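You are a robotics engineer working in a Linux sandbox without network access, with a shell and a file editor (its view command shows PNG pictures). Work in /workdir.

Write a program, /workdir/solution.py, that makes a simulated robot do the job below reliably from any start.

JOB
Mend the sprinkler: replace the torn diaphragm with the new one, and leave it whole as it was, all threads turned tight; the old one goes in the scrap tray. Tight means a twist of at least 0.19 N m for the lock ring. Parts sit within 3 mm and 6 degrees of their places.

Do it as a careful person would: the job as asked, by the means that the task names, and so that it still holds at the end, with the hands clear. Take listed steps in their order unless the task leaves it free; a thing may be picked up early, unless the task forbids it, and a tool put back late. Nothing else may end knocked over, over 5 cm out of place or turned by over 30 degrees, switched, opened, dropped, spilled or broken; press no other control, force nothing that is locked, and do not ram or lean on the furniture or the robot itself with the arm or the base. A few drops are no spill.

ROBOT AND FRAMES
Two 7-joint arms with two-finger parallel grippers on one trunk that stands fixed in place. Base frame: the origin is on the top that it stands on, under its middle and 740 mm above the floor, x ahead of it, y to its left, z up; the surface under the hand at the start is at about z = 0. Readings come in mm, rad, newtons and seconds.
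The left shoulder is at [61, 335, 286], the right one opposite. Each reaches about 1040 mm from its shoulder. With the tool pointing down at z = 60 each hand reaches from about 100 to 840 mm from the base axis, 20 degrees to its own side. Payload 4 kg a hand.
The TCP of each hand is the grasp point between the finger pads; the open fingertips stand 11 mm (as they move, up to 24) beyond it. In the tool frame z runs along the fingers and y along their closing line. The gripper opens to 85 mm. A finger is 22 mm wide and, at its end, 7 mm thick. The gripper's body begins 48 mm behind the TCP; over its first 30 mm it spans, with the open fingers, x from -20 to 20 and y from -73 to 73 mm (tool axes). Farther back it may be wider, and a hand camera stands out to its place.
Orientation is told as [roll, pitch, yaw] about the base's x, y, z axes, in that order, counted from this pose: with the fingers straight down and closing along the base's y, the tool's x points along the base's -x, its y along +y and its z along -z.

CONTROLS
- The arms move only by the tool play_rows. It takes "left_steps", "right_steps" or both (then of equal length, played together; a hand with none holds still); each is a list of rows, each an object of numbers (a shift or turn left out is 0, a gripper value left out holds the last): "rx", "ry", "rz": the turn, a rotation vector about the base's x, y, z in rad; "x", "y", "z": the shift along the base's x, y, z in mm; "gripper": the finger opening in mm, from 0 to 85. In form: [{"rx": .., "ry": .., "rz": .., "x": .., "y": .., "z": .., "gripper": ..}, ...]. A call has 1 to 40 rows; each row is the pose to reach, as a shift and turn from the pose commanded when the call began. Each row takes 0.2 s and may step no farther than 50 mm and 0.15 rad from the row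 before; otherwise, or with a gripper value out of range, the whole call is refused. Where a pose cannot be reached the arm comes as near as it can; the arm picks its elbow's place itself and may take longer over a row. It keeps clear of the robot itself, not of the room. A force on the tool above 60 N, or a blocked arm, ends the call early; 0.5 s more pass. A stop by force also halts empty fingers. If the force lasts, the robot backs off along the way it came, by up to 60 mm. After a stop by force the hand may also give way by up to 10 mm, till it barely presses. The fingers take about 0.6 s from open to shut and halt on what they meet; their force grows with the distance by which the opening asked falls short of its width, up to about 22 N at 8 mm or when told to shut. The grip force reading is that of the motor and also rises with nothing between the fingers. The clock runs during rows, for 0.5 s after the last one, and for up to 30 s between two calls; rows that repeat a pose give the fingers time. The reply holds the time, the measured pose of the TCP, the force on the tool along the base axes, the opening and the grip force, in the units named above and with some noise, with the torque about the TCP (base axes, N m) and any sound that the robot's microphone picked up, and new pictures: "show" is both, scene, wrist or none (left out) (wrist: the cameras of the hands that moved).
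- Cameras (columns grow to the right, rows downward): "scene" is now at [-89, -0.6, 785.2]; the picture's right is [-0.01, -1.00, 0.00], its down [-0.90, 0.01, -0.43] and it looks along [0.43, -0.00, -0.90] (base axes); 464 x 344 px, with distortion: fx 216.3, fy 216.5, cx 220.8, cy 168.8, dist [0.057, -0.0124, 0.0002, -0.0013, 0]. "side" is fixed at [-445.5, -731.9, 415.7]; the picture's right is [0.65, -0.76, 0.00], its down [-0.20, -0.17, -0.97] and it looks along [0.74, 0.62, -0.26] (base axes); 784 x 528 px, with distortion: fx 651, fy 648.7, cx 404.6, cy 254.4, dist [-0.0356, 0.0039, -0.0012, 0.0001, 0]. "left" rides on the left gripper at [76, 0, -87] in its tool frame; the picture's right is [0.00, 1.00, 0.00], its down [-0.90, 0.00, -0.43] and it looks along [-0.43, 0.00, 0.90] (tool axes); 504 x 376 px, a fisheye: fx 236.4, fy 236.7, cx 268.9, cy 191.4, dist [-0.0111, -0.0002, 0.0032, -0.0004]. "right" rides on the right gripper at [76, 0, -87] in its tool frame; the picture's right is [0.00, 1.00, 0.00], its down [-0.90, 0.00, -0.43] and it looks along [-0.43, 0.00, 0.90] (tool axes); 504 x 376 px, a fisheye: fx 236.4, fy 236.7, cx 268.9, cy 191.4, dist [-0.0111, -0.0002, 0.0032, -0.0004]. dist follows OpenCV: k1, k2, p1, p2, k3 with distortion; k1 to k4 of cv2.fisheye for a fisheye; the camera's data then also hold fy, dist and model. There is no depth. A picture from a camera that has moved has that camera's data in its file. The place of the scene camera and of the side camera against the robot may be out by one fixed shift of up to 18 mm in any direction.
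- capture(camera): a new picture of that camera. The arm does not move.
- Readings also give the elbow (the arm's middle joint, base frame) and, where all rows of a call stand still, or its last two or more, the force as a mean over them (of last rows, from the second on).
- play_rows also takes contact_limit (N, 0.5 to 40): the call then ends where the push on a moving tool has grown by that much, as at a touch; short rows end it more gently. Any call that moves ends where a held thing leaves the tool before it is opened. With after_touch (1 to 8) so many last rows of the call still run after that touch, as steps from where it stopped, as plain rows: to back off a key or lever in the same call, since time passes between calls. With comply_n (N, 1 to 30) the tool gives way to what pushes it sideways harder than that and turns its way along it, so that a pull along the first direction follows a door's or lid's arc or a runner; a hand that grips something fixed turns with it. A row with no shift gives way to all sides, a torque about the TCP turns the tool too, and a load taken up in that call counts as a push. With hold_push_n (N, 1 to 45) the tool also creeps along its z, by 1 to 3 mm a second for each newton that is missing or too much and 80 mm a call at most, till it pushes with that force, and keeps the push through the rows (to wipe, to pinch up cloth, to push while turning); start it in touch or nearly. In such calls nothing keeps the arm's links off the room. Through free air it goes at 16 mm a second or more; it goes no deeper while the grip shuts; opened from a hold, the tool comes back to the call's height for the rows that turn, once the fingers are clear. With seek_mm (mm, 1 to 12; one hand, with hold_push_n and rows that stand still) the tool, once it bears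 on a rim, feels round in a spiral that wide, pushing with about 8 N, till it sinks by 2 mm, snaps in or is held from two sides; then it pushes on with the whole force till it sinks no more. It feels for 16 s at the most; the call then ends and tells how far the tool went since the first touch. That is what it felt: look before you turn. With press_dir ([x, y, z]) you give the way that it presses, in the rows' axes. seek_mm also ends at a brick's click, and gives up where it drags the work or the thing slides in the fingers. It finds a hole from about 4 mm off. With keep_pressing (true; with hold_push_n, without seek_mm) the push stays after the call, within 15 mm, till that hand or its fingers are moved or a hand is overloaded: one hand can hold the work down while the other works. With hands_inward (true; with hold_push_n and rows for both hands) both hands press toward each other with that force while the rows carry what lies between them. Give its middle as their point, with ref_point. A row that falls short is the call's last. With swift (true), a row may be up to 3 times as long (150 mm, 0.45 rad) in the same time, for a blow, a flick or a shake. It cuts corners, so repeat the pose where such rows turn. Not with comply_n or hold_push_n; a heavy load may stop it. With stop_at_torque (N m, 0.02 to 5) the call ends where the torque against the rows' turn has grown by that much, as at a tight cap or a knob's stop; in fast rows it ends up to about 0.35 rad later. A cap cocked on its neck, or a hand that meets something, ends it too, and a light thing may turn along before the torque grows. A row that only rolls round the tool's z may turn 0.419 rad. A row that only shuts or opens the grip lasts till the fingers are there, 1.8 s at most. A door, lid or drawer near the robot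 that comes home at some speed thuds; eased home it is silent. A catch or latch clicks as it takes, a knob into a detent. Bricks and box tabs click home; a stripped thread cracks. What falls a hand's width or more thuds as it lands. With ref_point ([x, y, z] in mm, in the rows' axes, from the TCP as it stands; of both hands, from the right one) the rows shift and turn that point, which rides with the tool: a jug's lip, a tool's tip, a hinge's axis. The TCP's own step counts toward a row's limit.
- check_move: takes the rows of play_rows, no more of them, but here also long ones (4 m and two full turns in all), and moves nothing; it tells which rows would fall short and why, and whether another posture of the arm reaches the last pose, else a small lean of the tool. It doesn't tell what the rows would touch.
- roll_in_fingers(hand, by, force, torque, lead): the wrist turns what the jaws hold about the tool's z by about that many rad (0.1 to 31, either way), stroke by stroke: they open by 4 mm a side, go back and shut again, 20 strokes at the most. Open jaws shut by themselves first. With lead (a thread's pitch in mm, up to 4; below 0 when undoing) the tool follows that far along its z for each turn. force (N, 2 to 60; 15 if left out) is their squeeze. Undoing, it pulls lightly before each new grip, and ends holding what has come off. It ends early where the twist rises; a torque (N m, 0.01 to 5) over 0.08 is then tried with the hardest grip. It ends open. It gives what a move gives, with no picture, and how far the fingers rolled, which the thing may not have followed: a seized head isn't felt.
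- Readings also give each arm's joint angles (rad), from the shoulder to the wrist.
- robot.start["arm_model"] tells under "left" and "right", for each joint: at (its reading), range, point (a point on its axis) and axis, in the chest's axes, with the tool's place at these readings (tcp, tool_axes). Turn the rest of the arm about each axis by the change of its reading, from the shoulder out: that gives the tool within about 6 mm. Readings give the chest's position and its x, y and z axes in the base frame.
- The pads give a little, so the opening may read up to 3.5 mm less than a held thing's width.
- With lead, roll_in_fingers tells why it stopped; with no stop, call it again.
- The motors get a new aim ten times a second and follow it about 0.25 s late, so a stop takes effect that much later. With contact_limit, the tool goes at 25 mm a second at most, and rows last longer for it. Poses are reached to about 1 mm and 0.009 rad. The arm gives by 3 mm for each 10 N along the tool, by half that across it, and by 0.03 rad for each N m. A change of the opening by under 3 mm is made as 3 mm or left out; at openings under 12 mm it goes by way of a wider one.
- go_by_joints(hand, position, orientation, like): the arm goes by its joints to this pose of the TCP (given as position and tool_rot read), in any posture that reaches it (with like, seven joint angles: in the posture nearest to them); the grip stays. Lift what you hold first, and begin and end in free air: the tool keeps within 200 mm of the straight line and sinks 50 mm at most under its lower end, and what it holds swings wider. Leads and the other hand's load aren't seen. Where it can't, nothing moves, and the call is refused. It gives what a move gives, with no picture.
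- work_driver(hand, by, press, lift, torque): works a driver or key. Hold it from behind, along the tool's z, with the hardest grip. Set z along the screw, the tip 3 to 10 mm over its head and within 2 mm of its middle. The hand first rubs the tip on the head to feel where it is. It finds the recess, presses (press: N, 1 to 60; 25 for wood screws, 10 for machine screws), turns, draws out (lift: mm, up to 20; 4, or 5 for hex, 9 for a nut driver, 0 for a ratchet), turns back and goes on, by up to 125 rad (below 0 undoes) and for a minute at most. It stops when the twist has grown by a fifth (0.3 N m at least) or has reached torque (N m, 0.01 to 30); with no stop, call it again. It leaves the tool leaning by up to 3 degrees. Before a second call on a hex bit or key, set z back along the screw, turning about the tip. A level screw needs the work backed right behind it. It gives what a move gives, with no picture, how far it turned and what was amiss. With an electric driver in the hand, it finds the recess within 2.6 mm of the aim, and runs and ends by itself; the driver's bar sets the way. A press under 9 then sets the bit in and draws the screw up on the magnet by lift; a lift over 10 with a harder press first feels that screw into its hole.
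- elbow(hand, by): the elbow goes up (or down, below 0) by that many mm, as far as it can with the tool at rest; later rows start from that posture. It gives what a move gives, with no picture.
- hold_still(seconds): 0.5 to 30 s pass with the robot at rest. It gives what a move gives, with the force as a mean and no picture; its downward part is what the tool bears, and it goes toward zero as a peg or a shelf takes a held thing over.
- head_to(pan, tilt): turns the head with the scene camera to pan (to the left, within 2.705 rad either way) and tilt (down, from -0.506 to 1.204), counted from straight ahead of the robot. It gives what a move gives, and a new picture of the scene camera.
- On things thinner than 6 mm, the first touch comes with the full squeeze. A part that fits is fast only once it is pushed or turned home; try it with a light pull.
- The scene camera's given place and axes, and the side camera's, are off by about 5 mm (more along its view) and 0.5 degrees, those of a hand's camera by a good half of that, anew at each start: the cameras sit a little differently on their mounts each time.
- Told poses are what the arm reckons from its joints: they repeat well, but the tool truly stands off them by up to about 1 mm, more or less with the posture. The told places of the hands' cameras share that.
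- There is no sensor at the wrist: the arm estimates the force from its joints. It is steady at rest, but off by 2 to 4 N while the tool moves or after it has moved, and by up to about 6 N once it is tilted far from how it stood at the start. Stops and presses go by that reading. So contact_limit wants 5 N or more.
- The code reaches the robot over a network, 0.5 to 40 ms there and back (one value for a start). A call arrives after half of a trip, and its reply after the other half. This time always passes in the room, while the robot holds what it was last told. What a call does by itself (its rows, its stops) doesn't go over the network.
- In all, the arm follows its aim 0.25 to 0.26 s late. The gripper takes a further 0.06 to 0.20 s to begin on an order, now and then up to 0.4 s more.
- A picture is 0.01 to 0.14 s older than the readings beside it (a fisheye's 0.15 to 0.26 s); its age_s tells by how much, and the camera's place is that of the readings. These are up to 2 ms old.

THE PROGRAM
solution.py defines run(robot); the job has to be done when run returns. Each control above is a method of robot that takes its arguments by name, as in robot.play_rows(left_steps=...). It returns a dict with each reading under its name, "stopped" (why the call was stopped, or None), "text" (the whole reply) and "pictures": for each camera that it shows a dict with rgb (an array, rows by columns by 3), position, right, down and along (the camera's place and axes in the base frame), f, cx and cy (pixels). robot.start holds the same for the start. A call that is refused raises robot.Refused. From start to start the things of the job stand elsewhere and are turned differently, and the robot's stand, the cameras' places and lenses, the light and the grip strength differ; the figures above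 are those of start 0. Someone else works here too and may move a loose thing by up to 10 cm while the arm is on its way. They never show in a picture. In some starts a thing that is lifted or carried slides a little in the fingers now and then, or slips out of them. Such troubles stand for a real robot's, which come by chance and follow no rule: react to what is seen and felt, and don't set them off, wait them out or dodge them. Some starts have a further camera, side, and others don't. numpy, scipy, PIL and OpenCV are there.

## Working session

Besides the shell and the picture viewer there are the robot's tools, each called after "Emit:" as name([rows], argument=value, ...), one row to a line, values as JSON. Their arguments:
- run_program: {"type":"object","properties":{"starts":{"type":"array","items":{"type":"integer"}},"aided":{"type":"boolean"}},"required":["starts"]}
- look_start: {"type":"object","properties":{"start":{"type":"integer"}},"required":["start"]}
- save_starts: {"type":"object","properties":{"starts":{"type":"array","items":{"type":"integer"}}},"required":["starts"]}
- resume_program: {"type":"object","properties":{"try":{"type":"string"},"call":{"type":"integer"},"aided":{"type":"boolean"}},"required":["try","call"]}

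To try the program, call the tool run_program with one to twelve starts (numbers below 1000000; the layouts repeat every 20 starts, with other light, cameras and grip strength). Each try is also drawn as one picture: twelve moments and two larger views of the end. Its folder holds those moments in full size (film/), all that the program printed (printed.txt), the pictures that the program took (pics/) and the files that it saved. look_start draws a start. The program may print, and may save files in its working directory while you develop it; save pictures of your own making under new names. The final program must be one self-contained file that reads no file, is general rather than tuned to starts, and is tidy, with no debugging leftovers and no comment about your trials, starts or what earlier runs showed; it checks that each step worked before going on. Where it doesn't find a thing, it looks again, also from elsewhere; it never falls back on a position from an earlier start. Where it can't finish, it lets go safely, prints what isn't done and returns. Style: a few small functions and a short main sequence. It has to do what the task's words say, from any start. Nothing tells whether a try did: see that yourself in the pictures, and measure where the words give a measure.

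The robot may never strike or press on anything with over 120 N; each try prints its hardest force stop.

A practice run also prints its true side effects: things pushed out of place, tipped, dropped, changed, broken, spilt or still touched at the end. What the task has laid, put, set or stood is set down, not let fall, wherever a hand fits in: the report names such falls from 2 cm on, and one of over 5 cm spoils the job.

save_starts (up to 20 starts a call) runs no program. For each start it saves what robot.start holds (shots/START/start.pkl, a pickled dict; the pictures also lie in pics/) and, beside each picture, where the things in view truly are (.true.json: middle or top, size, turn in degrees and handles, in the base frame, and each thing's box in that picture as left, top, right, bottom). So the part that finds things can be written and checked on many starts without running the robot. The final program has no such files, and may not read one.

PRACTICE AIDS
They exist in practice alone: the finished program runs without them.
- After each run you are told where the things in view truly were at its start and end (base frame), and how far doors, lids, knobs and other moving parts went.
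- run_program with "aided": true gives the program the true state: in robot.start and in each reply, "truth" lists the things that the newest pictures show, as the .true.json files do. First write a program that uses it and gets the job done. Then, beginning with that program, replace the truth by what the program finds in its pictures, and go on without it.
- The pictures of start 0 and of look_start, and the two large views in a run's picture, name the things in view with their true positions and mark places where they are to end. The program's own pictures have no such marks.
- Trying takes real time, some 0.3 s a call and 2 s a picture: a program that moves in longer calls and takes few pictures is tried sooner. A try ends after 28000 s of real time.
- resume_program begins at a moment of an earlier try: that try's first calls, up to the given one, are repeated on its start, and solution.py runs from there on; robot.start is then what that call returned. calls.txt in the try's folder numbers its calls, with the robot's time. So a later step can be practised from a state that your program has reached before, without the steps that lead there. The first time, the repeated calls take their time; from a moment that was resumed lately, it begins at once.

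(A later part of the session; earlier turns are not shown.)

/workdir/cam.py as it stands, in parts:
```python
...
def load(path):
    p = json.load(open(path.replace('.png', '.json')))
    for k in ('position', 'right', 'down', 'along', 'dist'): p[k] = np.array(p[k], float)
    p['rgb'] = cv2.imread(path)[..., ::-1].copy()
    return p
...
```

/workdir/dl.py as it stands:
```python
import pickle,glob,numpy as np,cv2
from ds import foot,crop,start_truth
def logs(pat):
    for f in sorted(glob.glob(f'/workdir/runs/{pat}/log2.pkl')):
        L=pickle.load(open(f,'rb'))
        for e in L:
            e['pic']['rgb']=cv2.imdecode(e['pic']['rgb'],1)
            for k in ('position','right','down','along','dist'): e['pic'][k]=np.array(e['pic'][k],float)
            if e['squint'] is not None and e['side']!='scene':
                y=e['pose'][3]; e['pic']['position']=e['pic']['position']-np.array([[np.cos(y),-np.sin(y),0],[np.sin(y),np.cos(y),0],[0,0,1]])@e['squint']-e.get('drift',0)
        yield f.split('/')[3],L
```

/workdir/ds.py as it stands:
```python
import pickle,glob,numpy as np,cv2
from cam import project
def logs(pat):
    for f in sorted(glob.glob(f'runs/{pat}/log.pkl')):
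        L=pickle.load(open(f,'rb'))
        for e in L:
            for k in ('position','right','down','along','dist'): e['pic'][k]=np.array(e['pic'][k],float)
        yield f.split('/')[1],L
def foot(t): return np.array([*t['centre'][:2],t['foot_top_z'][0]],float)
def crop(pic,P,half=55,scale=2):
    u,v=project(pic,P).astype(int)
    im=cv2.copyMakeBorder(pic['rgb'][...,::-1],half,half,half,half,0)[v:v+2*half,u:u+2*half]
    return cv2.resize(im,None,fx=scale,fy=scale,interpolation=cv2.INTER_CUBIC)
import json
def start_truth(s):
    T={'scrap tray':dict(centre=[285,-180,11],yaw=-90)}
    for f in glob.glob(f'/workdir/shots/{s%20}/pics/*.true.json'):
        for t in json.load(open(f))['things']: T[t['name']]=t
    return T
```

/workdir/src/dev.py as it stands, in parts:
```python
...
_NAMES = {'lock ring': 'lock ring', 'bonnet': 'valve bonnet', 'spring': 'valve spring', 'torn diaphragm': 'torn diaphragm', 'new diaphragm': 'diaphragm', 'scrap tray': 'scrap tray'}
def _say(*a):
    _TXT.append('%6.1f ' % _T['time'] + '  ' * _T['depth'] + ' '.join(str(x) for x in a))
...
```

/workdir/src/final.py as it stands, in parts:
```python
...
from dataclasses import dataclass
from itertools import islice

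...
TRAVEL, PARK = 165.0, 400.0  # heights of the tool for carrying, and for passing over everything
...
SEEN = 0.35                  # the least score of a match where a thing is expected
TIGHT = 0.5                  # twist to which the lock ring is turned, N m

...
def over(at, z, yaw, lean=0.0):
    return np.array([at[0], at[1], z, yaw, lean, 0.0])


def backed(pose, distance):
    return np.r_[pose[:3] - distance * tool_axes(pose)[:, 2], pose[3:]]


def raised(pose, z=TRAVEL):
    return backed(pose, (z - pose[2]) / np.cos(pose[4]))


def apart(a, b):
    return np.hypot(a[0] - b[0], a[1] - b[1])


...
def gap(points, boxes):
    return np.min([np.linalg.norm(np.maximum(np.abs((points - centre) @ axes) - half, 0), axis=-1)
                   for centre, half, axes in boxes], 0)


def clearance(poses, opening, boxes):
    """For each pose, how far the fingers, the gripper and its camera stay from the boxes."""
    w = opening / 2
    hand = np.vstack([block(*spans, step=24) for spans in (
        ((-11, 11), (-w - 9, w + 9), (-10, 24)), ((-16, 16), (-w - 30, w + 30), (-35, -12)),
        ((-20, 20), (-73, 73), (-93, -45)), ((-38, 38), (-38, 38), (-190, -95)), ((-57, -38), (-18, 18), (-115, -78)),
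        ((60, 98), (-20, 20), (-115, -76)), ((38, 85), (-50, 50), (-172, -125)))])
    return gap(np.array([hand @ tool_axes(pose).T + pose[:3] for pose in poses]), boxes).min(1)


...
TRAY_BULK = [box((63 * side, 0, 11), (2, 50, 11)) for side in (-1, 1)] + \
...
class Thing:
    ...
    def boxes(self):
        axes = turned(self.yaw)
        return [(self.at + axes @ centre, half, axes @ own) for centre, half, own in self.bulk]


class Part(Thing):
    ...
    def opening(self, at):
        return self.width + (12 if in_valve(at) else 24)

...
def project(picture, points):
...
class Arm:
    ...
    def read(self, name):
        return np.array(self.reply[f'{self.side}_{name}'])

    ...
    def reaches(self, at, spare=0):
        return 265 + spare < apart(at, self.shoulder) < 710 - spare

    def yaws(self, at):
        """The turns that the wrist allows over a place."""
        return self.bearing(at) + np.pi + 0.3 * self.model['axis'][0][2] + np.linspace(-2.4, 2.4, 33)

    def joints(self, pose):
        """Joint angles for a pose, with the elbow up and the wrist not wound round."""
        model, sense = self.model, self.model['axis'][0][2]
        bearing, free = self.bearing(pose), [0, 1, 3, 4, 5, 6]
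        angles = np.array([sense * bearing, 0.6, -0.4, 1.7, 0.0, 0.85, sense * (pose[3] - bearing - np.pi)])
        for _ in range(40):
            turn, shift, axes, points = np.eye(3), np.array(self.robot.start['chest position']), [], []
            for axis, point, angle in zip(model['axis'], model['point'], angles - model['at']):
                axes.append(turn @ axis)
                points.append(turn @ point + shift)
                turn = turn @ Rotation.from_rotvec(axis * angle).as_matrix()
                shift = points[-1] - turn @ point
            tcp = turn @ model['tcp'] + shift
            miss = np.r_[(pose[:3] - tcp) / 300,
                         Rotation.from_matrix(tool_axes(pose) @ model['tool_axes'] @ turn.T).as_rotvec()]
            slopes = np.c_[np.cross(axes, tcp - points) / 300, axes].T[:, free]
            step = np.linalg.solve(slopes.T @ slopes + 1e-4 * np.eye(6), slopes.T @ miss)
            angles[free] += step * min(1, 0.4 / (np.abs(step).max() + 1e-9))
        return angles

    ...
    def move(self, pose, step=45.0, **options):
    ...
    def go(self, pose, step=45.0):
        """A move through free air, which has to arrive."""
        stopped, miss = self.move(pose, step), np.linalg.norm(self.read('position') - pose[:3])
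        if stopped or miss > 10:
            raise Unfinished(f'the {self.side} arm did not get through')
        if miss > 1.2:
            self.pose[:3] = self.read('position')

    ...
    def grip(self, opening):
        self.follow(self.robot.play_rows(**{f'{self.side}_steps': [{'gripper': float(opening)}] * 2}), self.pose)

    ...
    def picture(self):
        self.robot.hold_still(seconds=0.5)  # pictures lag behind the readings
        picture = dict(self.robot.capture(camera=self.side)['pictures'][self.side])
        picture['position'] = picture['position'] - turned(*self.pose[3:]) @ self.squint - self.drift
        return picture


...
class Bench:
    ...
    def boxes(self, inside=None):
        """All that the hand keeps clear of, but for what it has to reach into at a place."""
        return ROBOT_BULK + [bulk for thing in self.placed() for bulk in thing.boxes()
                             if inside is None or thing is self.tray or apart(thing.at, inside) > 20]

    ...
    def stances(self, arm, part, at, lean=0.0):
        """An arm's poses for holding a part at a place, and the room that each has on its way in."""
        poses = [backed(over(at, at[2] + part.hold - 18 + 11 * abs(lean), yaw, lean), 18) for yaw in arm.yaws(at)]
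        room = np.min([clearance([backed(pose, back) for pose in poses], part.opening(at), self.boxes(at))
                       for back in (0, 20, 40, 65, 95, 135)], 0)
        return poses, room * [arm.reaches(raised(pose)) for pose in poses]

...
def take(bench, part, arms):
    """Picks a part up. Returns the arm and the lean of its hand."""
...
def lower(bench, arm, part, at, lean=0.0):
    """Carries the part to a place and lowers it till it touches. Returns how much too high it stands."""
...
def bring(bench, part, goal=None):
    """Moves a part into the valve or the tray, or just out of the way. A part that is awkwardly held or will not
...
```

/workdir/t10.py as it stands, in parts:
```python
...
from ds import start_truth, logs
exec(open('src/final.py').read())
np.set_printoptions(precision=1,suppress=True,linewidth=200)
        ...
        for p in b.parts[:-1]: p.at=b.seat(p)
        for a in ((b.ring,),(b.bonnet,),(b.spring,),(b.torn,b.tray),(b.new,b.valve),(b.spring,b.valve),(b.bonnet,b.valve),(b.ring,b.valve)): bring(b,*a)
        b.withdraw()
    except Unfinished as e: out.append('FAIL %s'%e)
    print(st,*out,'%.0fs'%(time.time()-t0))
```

```bash
cd /workdir && cp src/final.py src/final_v1.py && python3 - <<'E'
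s=open('src/final.py').read()
def rep(a,b):
    global s
    assert s.count(a)==1,(s.count(a),a)
    s=s.replace(a,b)
rep('''TIGHT = 0.5 ''','''FLIP = 0.75                  # lean of the hand, either way, for standing a fallen part up
TIGHT = 0.5 ''')
rep('''((60, 98), (-20, 20), (-115, -76)), ((38, 85), (-50, 50), (-172, -125)))])''',
    '''((60, 98), (-20, 20), (-115, -76)), ((38, 85), (-50, 50), (-172, -125)), ((-36, 36), (-36, 36), (-350, -210)))])''')
rep('''        return 265 + spare < apart(at, self.shoulder) < 710 - spare
''','''        """Whether the wrist gets above a place, or to where a pose needs it."""
        return 265 + spare < apart(backed(at, 310) if len(at) > 3 else at, self.shoulder) < 710 - spare

    def allows(self, pose):
        angles, (low, high) = self.joints(pose), self.model['range'].T
        return self.reaches(pose) and np.all((low + 0.15 < angles) & (angles < high - 0.15))
''')
rep('''        return poses, room * [arm.reaches(raised(pose)) for pose in poses]''',
    '''        return poses, room * [arm.reaches(pose) and arm.reaches(raised(pose)) for pose in poses]''')
open('src/final.py','w').write(s)
E
(python3 t10.py 0 1 2 3 4 5 6 7 8 9 > /tmp/a2.txt &  python3 t10.py 10 11 12 13 14 15 16 17 18 19 > /tmp/b2.txt; wait); cat /tmp/a2.txt /tmp/b2.txt | sed 's/ [0-9]*s$//' > /tmp/n.txt; cat /tmp/a.txt /tmp/b.txt | sed 's/ [0-9]*s$//' | diff - /tmp/n.txt
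cat > src/exp1.py <<'E'

def state(robot):
    b = Bench(robot); a = b.arms[0]; b.busy = a; b.yaw = 1.95
    a.squint, a.drift = np.array([-4.835, -3.262, 0]), np.array([-1.018, -0.547, 0])
    for t, at, yaw in ((b.valve, (259.82, 69.97, 0), 4.71), (b.tray, (385, -131, 0), 1.59), (b.leaflet, (577, 209, 0), 4.76), (b.ring, (401, 60, 0), 0),
                       (b.bonnet, (380, 161, 0), 0), (b.spring, (161, -20, 0), 0), (b.torn, (384, -130, 4), 0), (b.new, (200, -131, 0), 0)):
        t.at, t.yaw = np.array(at, float), yaw
    return b
def truth(robot, arm, part):
    robot.hold_still(seconds=0.5)
    T = {t['name']: t for t in robot.capture(camera=arm.side)['truth']}
    return T.get(_NAMES[part.name])
def _run(robot):
    b = state(robot); arm = b.arms[0]
    for part, at in ((b.new, (430, -30, 0)), (b.spring, (440, 0, 0)), (b.bonnet, (440, 0, 0)), (b.ring, (440, 0, 0))):
        pass
    b.tray.bulk = TRAY_BULK
    spots = {b.new: (250, -200), b.spring: (150, -120), b.bonnet: (470, -30), b.ring: (410, 110)}
    for part in (b.new, b.spring, b.bonnet, b.ring):
        at = np.r_[spots[part], 0.]
        take(b, part, [arm]); lower(b, arm, part, at); arm.grip(part.opening(at)); part.at = at; b.held = None
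        best = None
        for yaw in arm.yaws(at):
            for s in (1, -1):
                z = {b.new: 34, b.spring: 28, b.bonnet: 36, b.ring: 26}[part]
                p0, p1 = over(at, z, yaw, -0.7 * s), over(at, z + 10, yaw, 0.8 * s)
                room = clearance([p0, backed(p0, 40), p1, backed(p1, 40)], part.opening(at), b.boxes(at)).min()
                if room > 10 and (best is None or room > best[0]) and arm.allows(backed(p0, 40)) and arm.allows(backed(p1, 40)): best = room, p0, p1
        _say('TIP', part.name, best)
        if best is None: continue
        _, p0, p1 = best
        arm.go(raised(arm.pose)); arm.go(over(at, TRAVEL, p0[3])); arm.go(over(at, 90, p0[3]))
        arm.go(backed(p0, 40)); arm.move(p0, step=5, contact_limit=10); arm.grip(0)
        up = np.r_[0, 0, 25, 0, 0, 0]
        arm.go(p0 + up); arm.go(p1 + up); arm.move(p1 - 0.4 * up, step=3, contact_limit=6); arm.grip(85 if part is b.ring else 60); arm.go(backed(arm.pose, 40)); arm.go(over(at, 90, p0[3]))
        t = truth(robot, arm, part); _say('NOW', t)
        at = np.r_[t['centre'][:2], 0]; part.at = at; arm.grip(part.opening(at))
        ys = [y for y, r in zip(arm.yaws(at), clearance([over(at, 85, y) for y in arm.yaws(at)], 60, b.boxes(at))) if r > 15]
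        for y in ys[::7]:
            arm.go(over(at, TRAVEL, arm.pose[3])); arm.go(over(at + [30, -30, 0], TRAVEL, y)); arm.picture(); arm.go(over(at, 85, y)); arm.picture()
    arm.go(raised(arm.pose))
E
cat src/final.py src/dev.py src/exp1.py > solution.py
```

```text
13c13
< 12 left [-1.5  1.5] l:loc[200, -240] l:bon[100, -120] l:spr[300, 80] r:new[460, -180] lean0.35 via[ 360. -160.    2.]
---
> 12 left [-1.5  1.5] l:loc[200, -240] l:bon[100, -120] l:spr[300, 80] r:new[460, -180] lean0.35 via[ 280.  -120.     4.6] via[ 360. -160.    2.]
```

Emit:
resume_program(try="022_start30", call=153, aided=true)

```text
start 30: the program ran to its end; ended at 496 s after 182 calls; force stops 0; side effects: none; picture: runs/023_start30/film.png
truly, at the start (base frame, mm): diaphragm middle [200.0, -131.0, 11.0], turned -171.0 degrees; valve bonnet middle [260.0, 70.0, 80.0], turned -90.0 degrees; lock ring middle [260.0, 70.0, 60.0], turned -90.0 degrees; valve scrap top [385.0, -130.0, 4.0], turned -90.0 degrees; leaflet middle [574.0, 204.0, 133.0], turned -87.0 degrees; scrap tray middle [385.0, -130.0, 11.0], turned -90.0 degrees
truly, at the end (base frame, mm): diaphragm middle [205.0, -198.0, 11.0], turned -141.0 degrees; valve bonnet middle [471.0, -30.0, 19.0], turned -130.0 degrees; lock ring middle [393.0, 101.0, 29.0], turned 159.0 degrees; torn diaphragm middle [384.0, -130.0, 15.0], turned -58.0 degrees; valve scrap top [385.0, -131.0, 4.0], turned -90.0 degrees; leaflet middle [574.0, 204.0, 133.0], turned -87.0 degrees; scrap tray middle [385.0, -131.0, 11.0], turned -90.0 degrees
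```

```bash
cd /workdir && grep -v "= best\|door\|swing\|sight\|= fit" runs/023_start30/trace.txt | cut -c1-210 | awk '!/PIC/ || NR%1==0' | sed 's/tra\[.*//' | grep -v "take\|lower" | awk '/PIC/{n++; if(n%4) next} {print}' | head -60
```

```text
 264.9   POSTURE 0.61 [ 0.69  0.79 -1.04  1.58  0.72  1.19  1.35] [ 1.    0.59 -0.43  1.59  0.27  1.02  1.72] left
 270.7   . #9 [10]   [ 200.8 -131.7   29.6] yaw -0.087 w 36.0 F [-0.7  0.8  0.2] Tz -0.18
 284.2   POSTURE 0.57 [ 1.33  0.72  0.19  1.28 -0.13  1.16  0.1 ] [ 1.02  0.75 -0.39  1.26  0.29  1.18 -0.2 ] left
 289.6   . #21 [6]  STOP the force on the tool  [ 250.2 -200.    29.3] yaw 1.915 w 12.5 F [-0.1  0.   0.9] Tz -0.08
 290.7 TIP new diaphragm (np.float64(24.504463650382913), array([ 250.  , -200.  ,   34.  ,   -0.03,   -0.7 ,    0.  ]), array([ 250.  , -200.  ,   44.  ,   -0.03,    0.8 ,    0.  ]))
 298.6 . #26    [ 224.1 -199.2   64.9] yaw -0.039 w 36.0 F [ 0.7  0.3 -0.4] Tz -0.1
 300.9 . #27 [10]   [ 250.2 -199.8   34.1] yaw -0.037 w 36.0 F [-0.2  0.6  1.9] Tz -0.33
 305.6 . #30    [ 250.5 -200.    68.8] yaw -0.042 w 11.9 F [-2.1 -0.5 -1.2] Tz 0.08
 308.5 . #31 [6]   [ 250.  -199.7   33.5] yaw -0.038 w 11.9 F [-1.1 -1.4  0.3] Tz -0.05
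 312.2 . #34    [ 250.6 -199.5   89.7] yaw -0.032 w 60.7 F [-0.5  1.2  0.1] Tz -0.12
 313.2 NOW {'name': 'diaphragm', 'centre': [205.0, -198.0, 11.0], 'size': [44.0, 44.0, 22.0], 'yaw': -141.0, 'tilt': 0, 'foot_top_z': [0.0, 22.0]}
 320.4 PIC 3 #44 left dia[205, -198, 0] spr[161, -20, 0] bon[380, 161, 0] rin[401, 60, 0] torn[384, -130, 4] 
 333.8 PIC 7 #58 left dia[205, -198, 0] spr[161, -20, 0] bon[380, 161, 0] rin[401, 60, 0] torn[384, -130, 4] 
 350.2   POSTURE 0.41 [ 0.67  0.45 -0.84  1.96  0.42  0.92  0.92] [ 0.95  0.35 -0.43  1.98  0.19  0.85  1.15] left
 356.0   . #74 [10]   [160.7 -20.1  27.2] yaw 0.503 w 38.9 F [-0.6  0.9  0.4] Tz -0.11
 373.4   . #86 [6]  STOP the force on the tool  [ 149.5 -119.7   26.7] yaw 1.916 w 13.5 F [ 1.5 -0.1  0.6] Tz -0.06
 374.7 TIP spring None
 381.7   POSTURE 0.62 [-0.23  0.51 -1.    1.97  0.54  0.95  1.69] [ 0.18  0.34 -0.39  1.99  0.17  0.84  2.08] left
 384.9     PIC 11 #94 left dia[205, -198, 0] bon[380, 161, 0] rin[401, 60, 0] torn[384, -130, 4] 
 388.0   . #96 [10]   [379.8 160.4  34.8] yaw 0.407 w 60.7 F [-0.5 -0.9 -0.6] Tz 0.11
 401.9   POSTURE 0.43 [ 0.74  0.68  0.03  1.35 -0.02  1.11  1.22] [ 0.5   0.72 -0.4   1.34  0.28  1.14  0.99] left
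 407.3   . #108 [6]  STOP the force on the tool  [470.2 -30.2  34.9] yaw 1.220 w 35.3 F [-0.7  0.   0.8] Tz -0.05
 408.6 TIP bonnet None
 415.8   POSTURE 0.50 [ 0.76  0.45  0.12  1.77 -0.06  0.93 -0.84] [ 0.4   0.49 -0.38  1.75  0.21  0.94 -1.09] left
 421.8   . #118 [10]   [401.2  59.   21.6] yaw -2.912 w 84.5 F [-0.6 -0.1  0.4] Tz -0.04
 440.4   . #130 [6]  STOP the force on the tool  [410.1 109.8  21.6] yaw 2.426 w 59.1 F [-1.7 -0.1  0.3] Tz -0.07
 441.7 TIP lock ring (np.float64(12.180451191153093), array([410.  , 110.  ,  26.  ,   1.23,  -0.7 ,   0.  ]), array([410.  , 110.  ,  36.  ,   1.23,   0.8 ,   0.  ]))
 447.9 . #135    [401.5  86.3  57.3] yaw 1.246 w 84.5 F [ 0.2 -0.9  0.5] Tz 0.16
 450.2 . #136 [10]   [410.4 111.   26.3] yaw 1.243 w 84.5 F [ 0.  -0.7  0.8] Tz 0.19
 455.4 . #139    [409.9 110.2  61.3] yaw 1.236 w 59.1 F [ 0.1 -2.1 -0.5] Tz -0.29
 458.4 . #140 [6]  STOP the force on the tool  [410.2 109.5  31.2] yaw 1.236 w 59.1 F [ 0.2 -1.5  1.3] Tz -0.4
 462.3 . #143    [410.2 111.   90.8] yaw 1.236 w 85.1 F [-0.6  0.1 -0.8] Tz -0.09
 463.3 NOW {'name': 'lock ring', 'centre': [393.0, 101.0, 29.0], 'size': [60.0, 60.0, 20.0], 'yaw': 159.0, 'tilt': 90, 'foot_top_z': [-12.0, 71.0]}
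 470.6 PIC 15 #153 left dia[205, -198, 0] bon[471, -30, 0] rin[393, 101, -12]/90 torn[384, -130, 4] 
 482.9 PIC 19 #167 left dia[205, -198, 0] spr[150, -120, 0] bon[471, -30, 0] rin[393, 101, -12]/90 torn[384, -130, 4] 
 495.4 PIC 23 #181 left dia[205, -198, 0] bon[471, -30, 0] rin[393, 101, -12]/90 
 496.3 END cpu 3 valve [259.82  69.97   0.  ] squint [array([-4.83, -3.26,  0.  ]), array([0., 0., 0.])] left
```

```bash
cd /workdir && cat > t15.py <<'E'
import pickle,sys,time,numpy as np
from ds import start_truth, logs
exec(open('src/final.py').read())
np.set_printoptions(precision=1,suppress=True,linewidth=200)
class Stub:
    class Refused(Exception): pass
for st in map(int,sys.argv[1:]):
  r=Stub(); r.start=pickle.load(open(f'shots/{st}/start.pkl','rb')); T=start_truth(st); b=Bench(r)
  for th,n in ((b.valve,'lock ring'),(b.tray,'scrap tray'),(b.leaflet,'leaflet')):
    th.at=np.r_[T[n]['centre'][:2],0.]; th.yaw=np.radians(T[n]['yaw']) if th is not b.new else 0
  print(st,b.valve.at,b.tray.at,b.leaflet.at)
  for x in range(600,-1,-60):
    row=''
    for arm in b.arms:
      for y in range(420,-421,-60):
        at=np.array([x,y,0.]); n=0
        if gap(at[None],b.boxes())[0]<40: row+=' #'; continue
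        if not arm.reaches(at): row+=' .'; continue
        for yaw in arm.yaws(at)[::3]:
            P=[backed(over(at,27.5,yaw,l),k) for l in (-FLIP,FLIP) for k in (0,40)]
            n+= all(arm.reaches(p) for p in P) and clearance(P,68,b.boxes()).min()>10 and arm.allows(P[1]) and arm.allows(P[3])
        row+='%2d'%n
      row+='  |'
    print('%4d'%x,row)
E
time python3 t15.py 10 18
```

```text
10 [260.  70.   0.] [ 385. -130.    0.] [574. 204.   0.]
 600  # # # # # # # # 0 0 . . . . .  | # # # # # # # # 0 0 1 3 6 6 6  |
 540  # # # # # # # # 0 0 0 . . . .  | # # # # # # # # 0 0 3 5 8 8 8  |
 480  # # # # # # # # 0 0 0 0 . . .  | # # # # # # # # 0 0 1 2 5 7 7  |
 420  0 0 0 0 0 0 0 0 # # # 0 . . .  | . . . 0 0 0 0 0 # # # 1 1 3 3  |
 360  2 2 1 0 0 0 0 0 # # # 0 0 . .  | . . 0 0 0 0 0 0 # # # 0 1 2 2  |
 300  . . . # # # # # # # # 0 0 . .  | . . 0 # # # # # # # # . . . .  |
 240  . . . # # # # # # # 0 0 0 . .  | . . 0 # # # # # # # . . . . .  |
 180  . . . # # # # # # 0 2 0 0 0 .  | . 0 0 # # # # # # . . . . . .  |
 120  # # # # . . 0 0 0 1 2 # # # #  | # # # # 1 0 0 0 0 . . # # # #  |
  60  # # # # . . # # # 0 0 # # # #  | # # # # 2 0 # # # . . # # # #  |
   0  # # # # . . # # # 0 2 # # # #  | # # # # 4 0 # # # . . # # # #  |
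18 [110. -30.   0.] [ 235. -230.    0.] [320.  86.   0.]
 600  4 4 4 4 4 4 4 0 0 0 . . . . .  | . . . . . 0 0 2 2 3 4 6 6 6 6  |
 540  5 5 5 2 2 2 2 2 1 0 0 . . . .  | . . . . 0 0 0 0 2 3 4 4 5 8 8  |
 480  3 1 0 0 0 0 0 0 0 0 0 0 . . .  | . . . 0 0 0 0 0 0 0 1 3 4 5 7  |
 420  0 0 # # # # # # # # 0 0 . . .  | . . # # # # # # # # 0 0 1 2 3  |
 360  0 0 # # # # # # # # 0 0 0 . .  | . . # # # # # # # # 0 0 0 0 2  |
 300  . . # # # # # # # # # # # . .  | . . # # # # # # # # # # # . .  |
 240  . . # # # # # # # # # 0 # . .  | . . # # # # # # # # # . # . .  |
 180  . . . . . # # # # # # # # 0 .  | . 0 0 0 0 # # # # # # # # . .  |
 120  # # # # . # # # # # # # # # #  | # # # # 0 # # # # # # # # # #  |
  60  # # # # . # # # # # # # # # #  | # # # # 0 # # # # # # # # # #  |
   0  # # # # . . # # # 0 0 # # # #  | # # # # 2 0 # # # . . # # # #  |
real	0m9.345s
user	0m9.174s
sys	0m0.159s
```

```bash
cd /workdir && python3 - <<'E'
s=open('src/final.py').read()
def rep(a,b):
    global s
    assert s.count(a)==1,(s.count(a),a)
    s=s.replace(a,b)
rep('''def raised(pose, z=TRAVEL):
    return backed''','''def raised(pose, z=TRAVEL):
    """The pose drawn back to a height, where it leans no more than a little."""
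    pose = np.r_[pose[:4], np.clip(pose[4], -LEAN, LEAN), pose[5]]
    return backed''')
rep('''FLIP = 0.75                  # lean of the hand, either way, for standing a fallen part up
''','''LEAN = 0.35                  # of the hand, to reach a part where there is no room above it
''')
rep('''        for _ in range(40):
            turn, shift''','''        step = np.ones(6)
        for _ in takewhile(lambda _: np.abs(step).max() > 1e-3, range(40)):
            turn, shift''')
rep('from itertools import islice','from itertools import islice, takewhile')
rep('''        room = np.min([clearance([backed(pose, back) for pose in poses], part.opening(at), self.boxes(at))
                       for back in (0, 20, 40, 65, 95, 135)], 0)
        return poses, room * [arm.reaches(pose) and arm.reaches(raised(pose)) for pose in poses]''',
'''        ways = np.linspace([backed(pose, 20) for pose in poses], [raised(pose) for pose in poses], 5)
        room = np.min([clearance(stage, part.opening(at), self.boxes(at)) for stage in (poses, *ways)], 0)
        able = arm.allows if abs(lean) > LEAN else arm.reaches
        return poses, room * [free > 3 and able(pose) and able(raised(pose)) for pose, free in zip(poses, room)]''')
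open('src/final.py','w').write(s)
t=open('t10.py').read()
t=t.replace("(b.ring,b.valve)): bring(b,*a)","(b.ring,b.valve)):\n            bring(b,*a)\n            if a[0] is b.torn and os.environ.get('TIP'): tipmap(b); break")
t=t.replace("for st in map(int","""import os
def tipmap(b):
    arm=b.arms[0]; keep=b.new.at; b.new.at=None
    for lean in (0.95,-0.75):
        out.append('\\n   %.2f:'%lean+' '.join('%d'%(b.stances(arm,b.new,at,lean)[1]>8).sum() for at in islice(b.spots(b.new,[arm]),12)))
    b.new.at=keep
for st in map(int""")
open('t10.py','w').write(t)
E
(TIP=1 python3 t10.py 0 1 2 3 4 5 6 7 8 9 > /tmp/a2.txt &  TIP=1 python3 t10.py 10 11 12 13 14 15 16 17 18 19 > /tmp/b2.txt; wait); cat /tmp/a2.txt /tmp/b2.txt | tr '\n' ' ' | sed 's/s \([0-9]* [lr]\)/s\n\1/g' | sed 's/\[.*\] *0.95/ 0.95/'
```

```text
0 left  0.95:3 6 6 11 4 4 11 7 9 9 10 7     -0.75:1 8 4 18 3 4 19 10 13 7 18 7 12s
1 left  0.95:1 3 6 5 11 14 7 12 11 0 16 13     -0.75:7 7 9 10 14 10 3 11 16 0 7 8 8s
2 left  0.95:1 2 11 4 11 11 4 1 9 12 0 11     -0.75:0 6 16 1 16 21 5 2 10 22 3 16 8s
3 right  0.95:0 11 1 14 2 11 6 10 12 13 0 11     -0.75:0 9 7 4 0 12 2 6 9 6 3 15 8s
4 left  0.95:1 6 11 12 11 15 11 0 11 11 13 9     -0.75:5 6 16 13 23 4 15 0 23 29 6 10 7s
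5 left  0.95:4 5 7 4 2 14 10 12 10 0 1 9     -0.75:7 9 8 4 2 14 10 9 15 4 3 6 5s
6 right  0.95:2 10 11 10 11 6 10 0 11 10 11 16     -0.75:5 10 15 12 21 8 17 0 24 6 30 13 6s
7 left  0.95:6 6 11 1 1 11 11 3 11 9 11 8     -0.75:4 5 14 0 4 22 16 6 22 10 28 1 6s
8 left  0.95:2 4 4 5 7 10 11 11 8 1 10 11     -0.75:6 8 1 4 12 4 9 20 4 4 17 29 8s
9 left  0.95:7 4 7 12 10 11 9 13 10 11 11 3     -0.75:10 4 8 11 10 13 6 11 12 29 18 0 9s
10 left  0.95:2 4 3 5 2 8 10 11 9 7 7 11     -0.75:6 8 5 4 4 0 4 9 4 10 13 22 8s
11 right  0.95:2 2 9 0 10 11 6 10 10 11 10 10     -0.75:4 5 13 0 12 19 8 22 10 28 15 29 7s
12 left  0.95:2 11 3 11 6 7 11 3 9 11 10 13     -0.75:1 17 5 17 7 0 21 4 11 17 20 12 10s
13 left  0.95:6 1 3 4 11 1 8 11 10 8 11 9     -0.75:4 3 6 0 13 0 8 22 15 11 21 11 7s
14 left  0.95:4 6 0 9 12 14 11 0 12 14 10 11     -0.75:3 9 1 11 14 10 16 0 10 7 15 29 7s
15 left  0.95:6 9 12 14 5 12 15 3 11 13 11 2     -0.75:9 11 14 10 3 10 7 6 15 8 12 11 8s
16 left  0.95:11 11 2 10 3 11 10 5 13 4 10 8     -0.75:14 20 6 15 3 26 16 6 22 0 15 8 7s
17 right  0.95:3 9 13 11 15 6 0 13 2 11 15 11     -0.75:0 10 15 18 9 5 1 16 6 24 10 29 8s
18 left  0.95:11 14 11 6 14 10 9 16     -0.75:18 21 23 5 25 26 9 20 28s
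19 left  0.95:6 3 2 3 5 11 11 7 8 8 5 11     -0.75:6 1 6 8 8 16 10 11 5 12 6 5 13s 
```

```bash
cd /workdir && python3 - <<'E'
from dl import *
import cv2
exec(open('src/final.py').read())
for n,L in logs('023_start30'):
    ims=[]
    for e in L[14:24]:
        t=e['truth']['lock ring']; u,v=project(e['pic'],np.array([t['centre']]))
        im=cv2.getRectSubPix(e['pic']['rgb'],(150,150),(float(u[0]),float(v[0])))
        ims.append(cv2.resize(im,None,fx=2,fy=2,interpolation=cv2.INTER_CUBIC))
    cv2.imwrite('v/ringtip.png',np.vstack([np.hstack(ims[0::2]),np.hstack(ims[1::2])])[...,::-1])
E
```

```text
(no output)
```

View /workdir/v/ringtip.png

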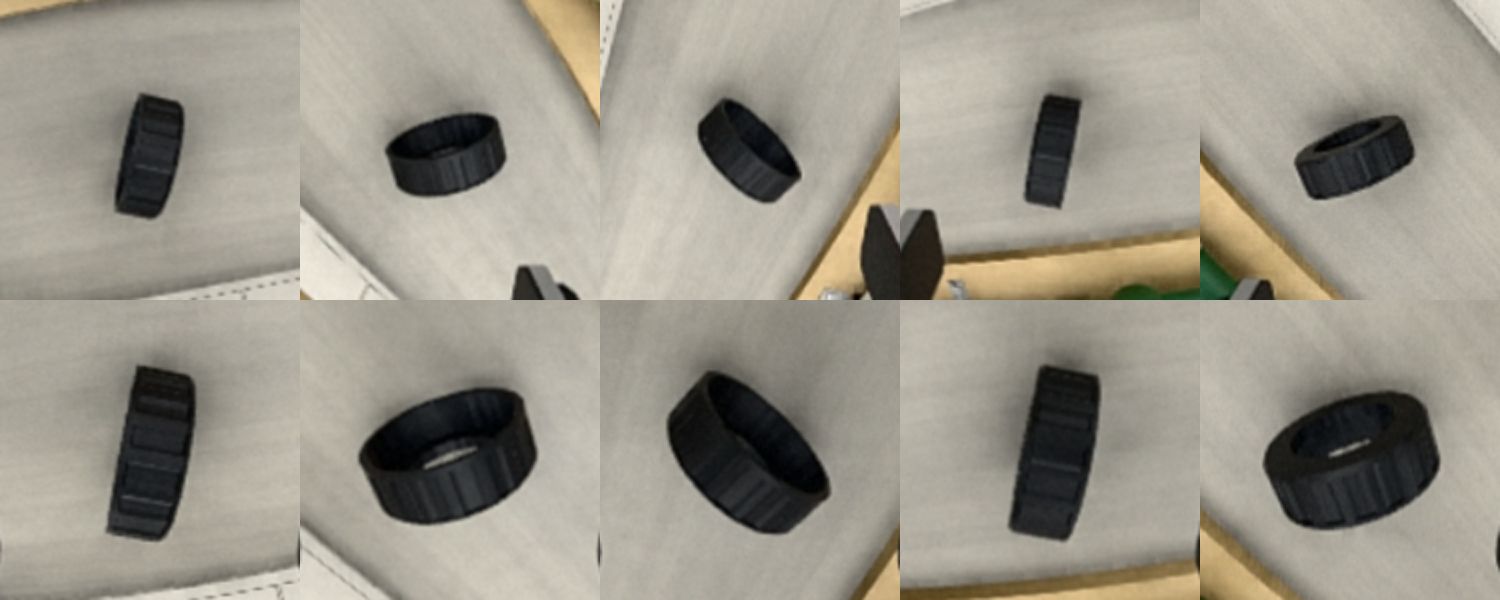

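```bash
cd /workdir && python3 - <<'E'
from dl import *
import cv2
exec(open('src/final.py').read())
R=[];S=[]
for n,L in logs('022_*'):
    for name,key,out,sz in (('lock ring','lock ring',R,130),('valve spring','spring',S,52)):
      c=[e for e in L if e['tag'].endswith('sight') and name in e['truth'] and apart(e['truth'][name]['centre'],e['pose'])<5 and e['truth'][name]['centre'][2]<20]
      for e in c[:1]:
        t=e['truth'][name]; u,v=project(e['pic'],np.array([t['centre']]))
        im=cv2.getRectSubPix(e['pic']['rgb'],(sz,sz),(float(u[0]),float(v[0])))
        out.append(cv2.resize(im,(240,240),interpolation=cv2.INTER_CUBIC))
cv2.imwrite('v/ringup.png',np.vstack([np.hstack(R[:6]),np.hstack(S[:6])])[...,::-1])
E
```

```text
(no output)
```

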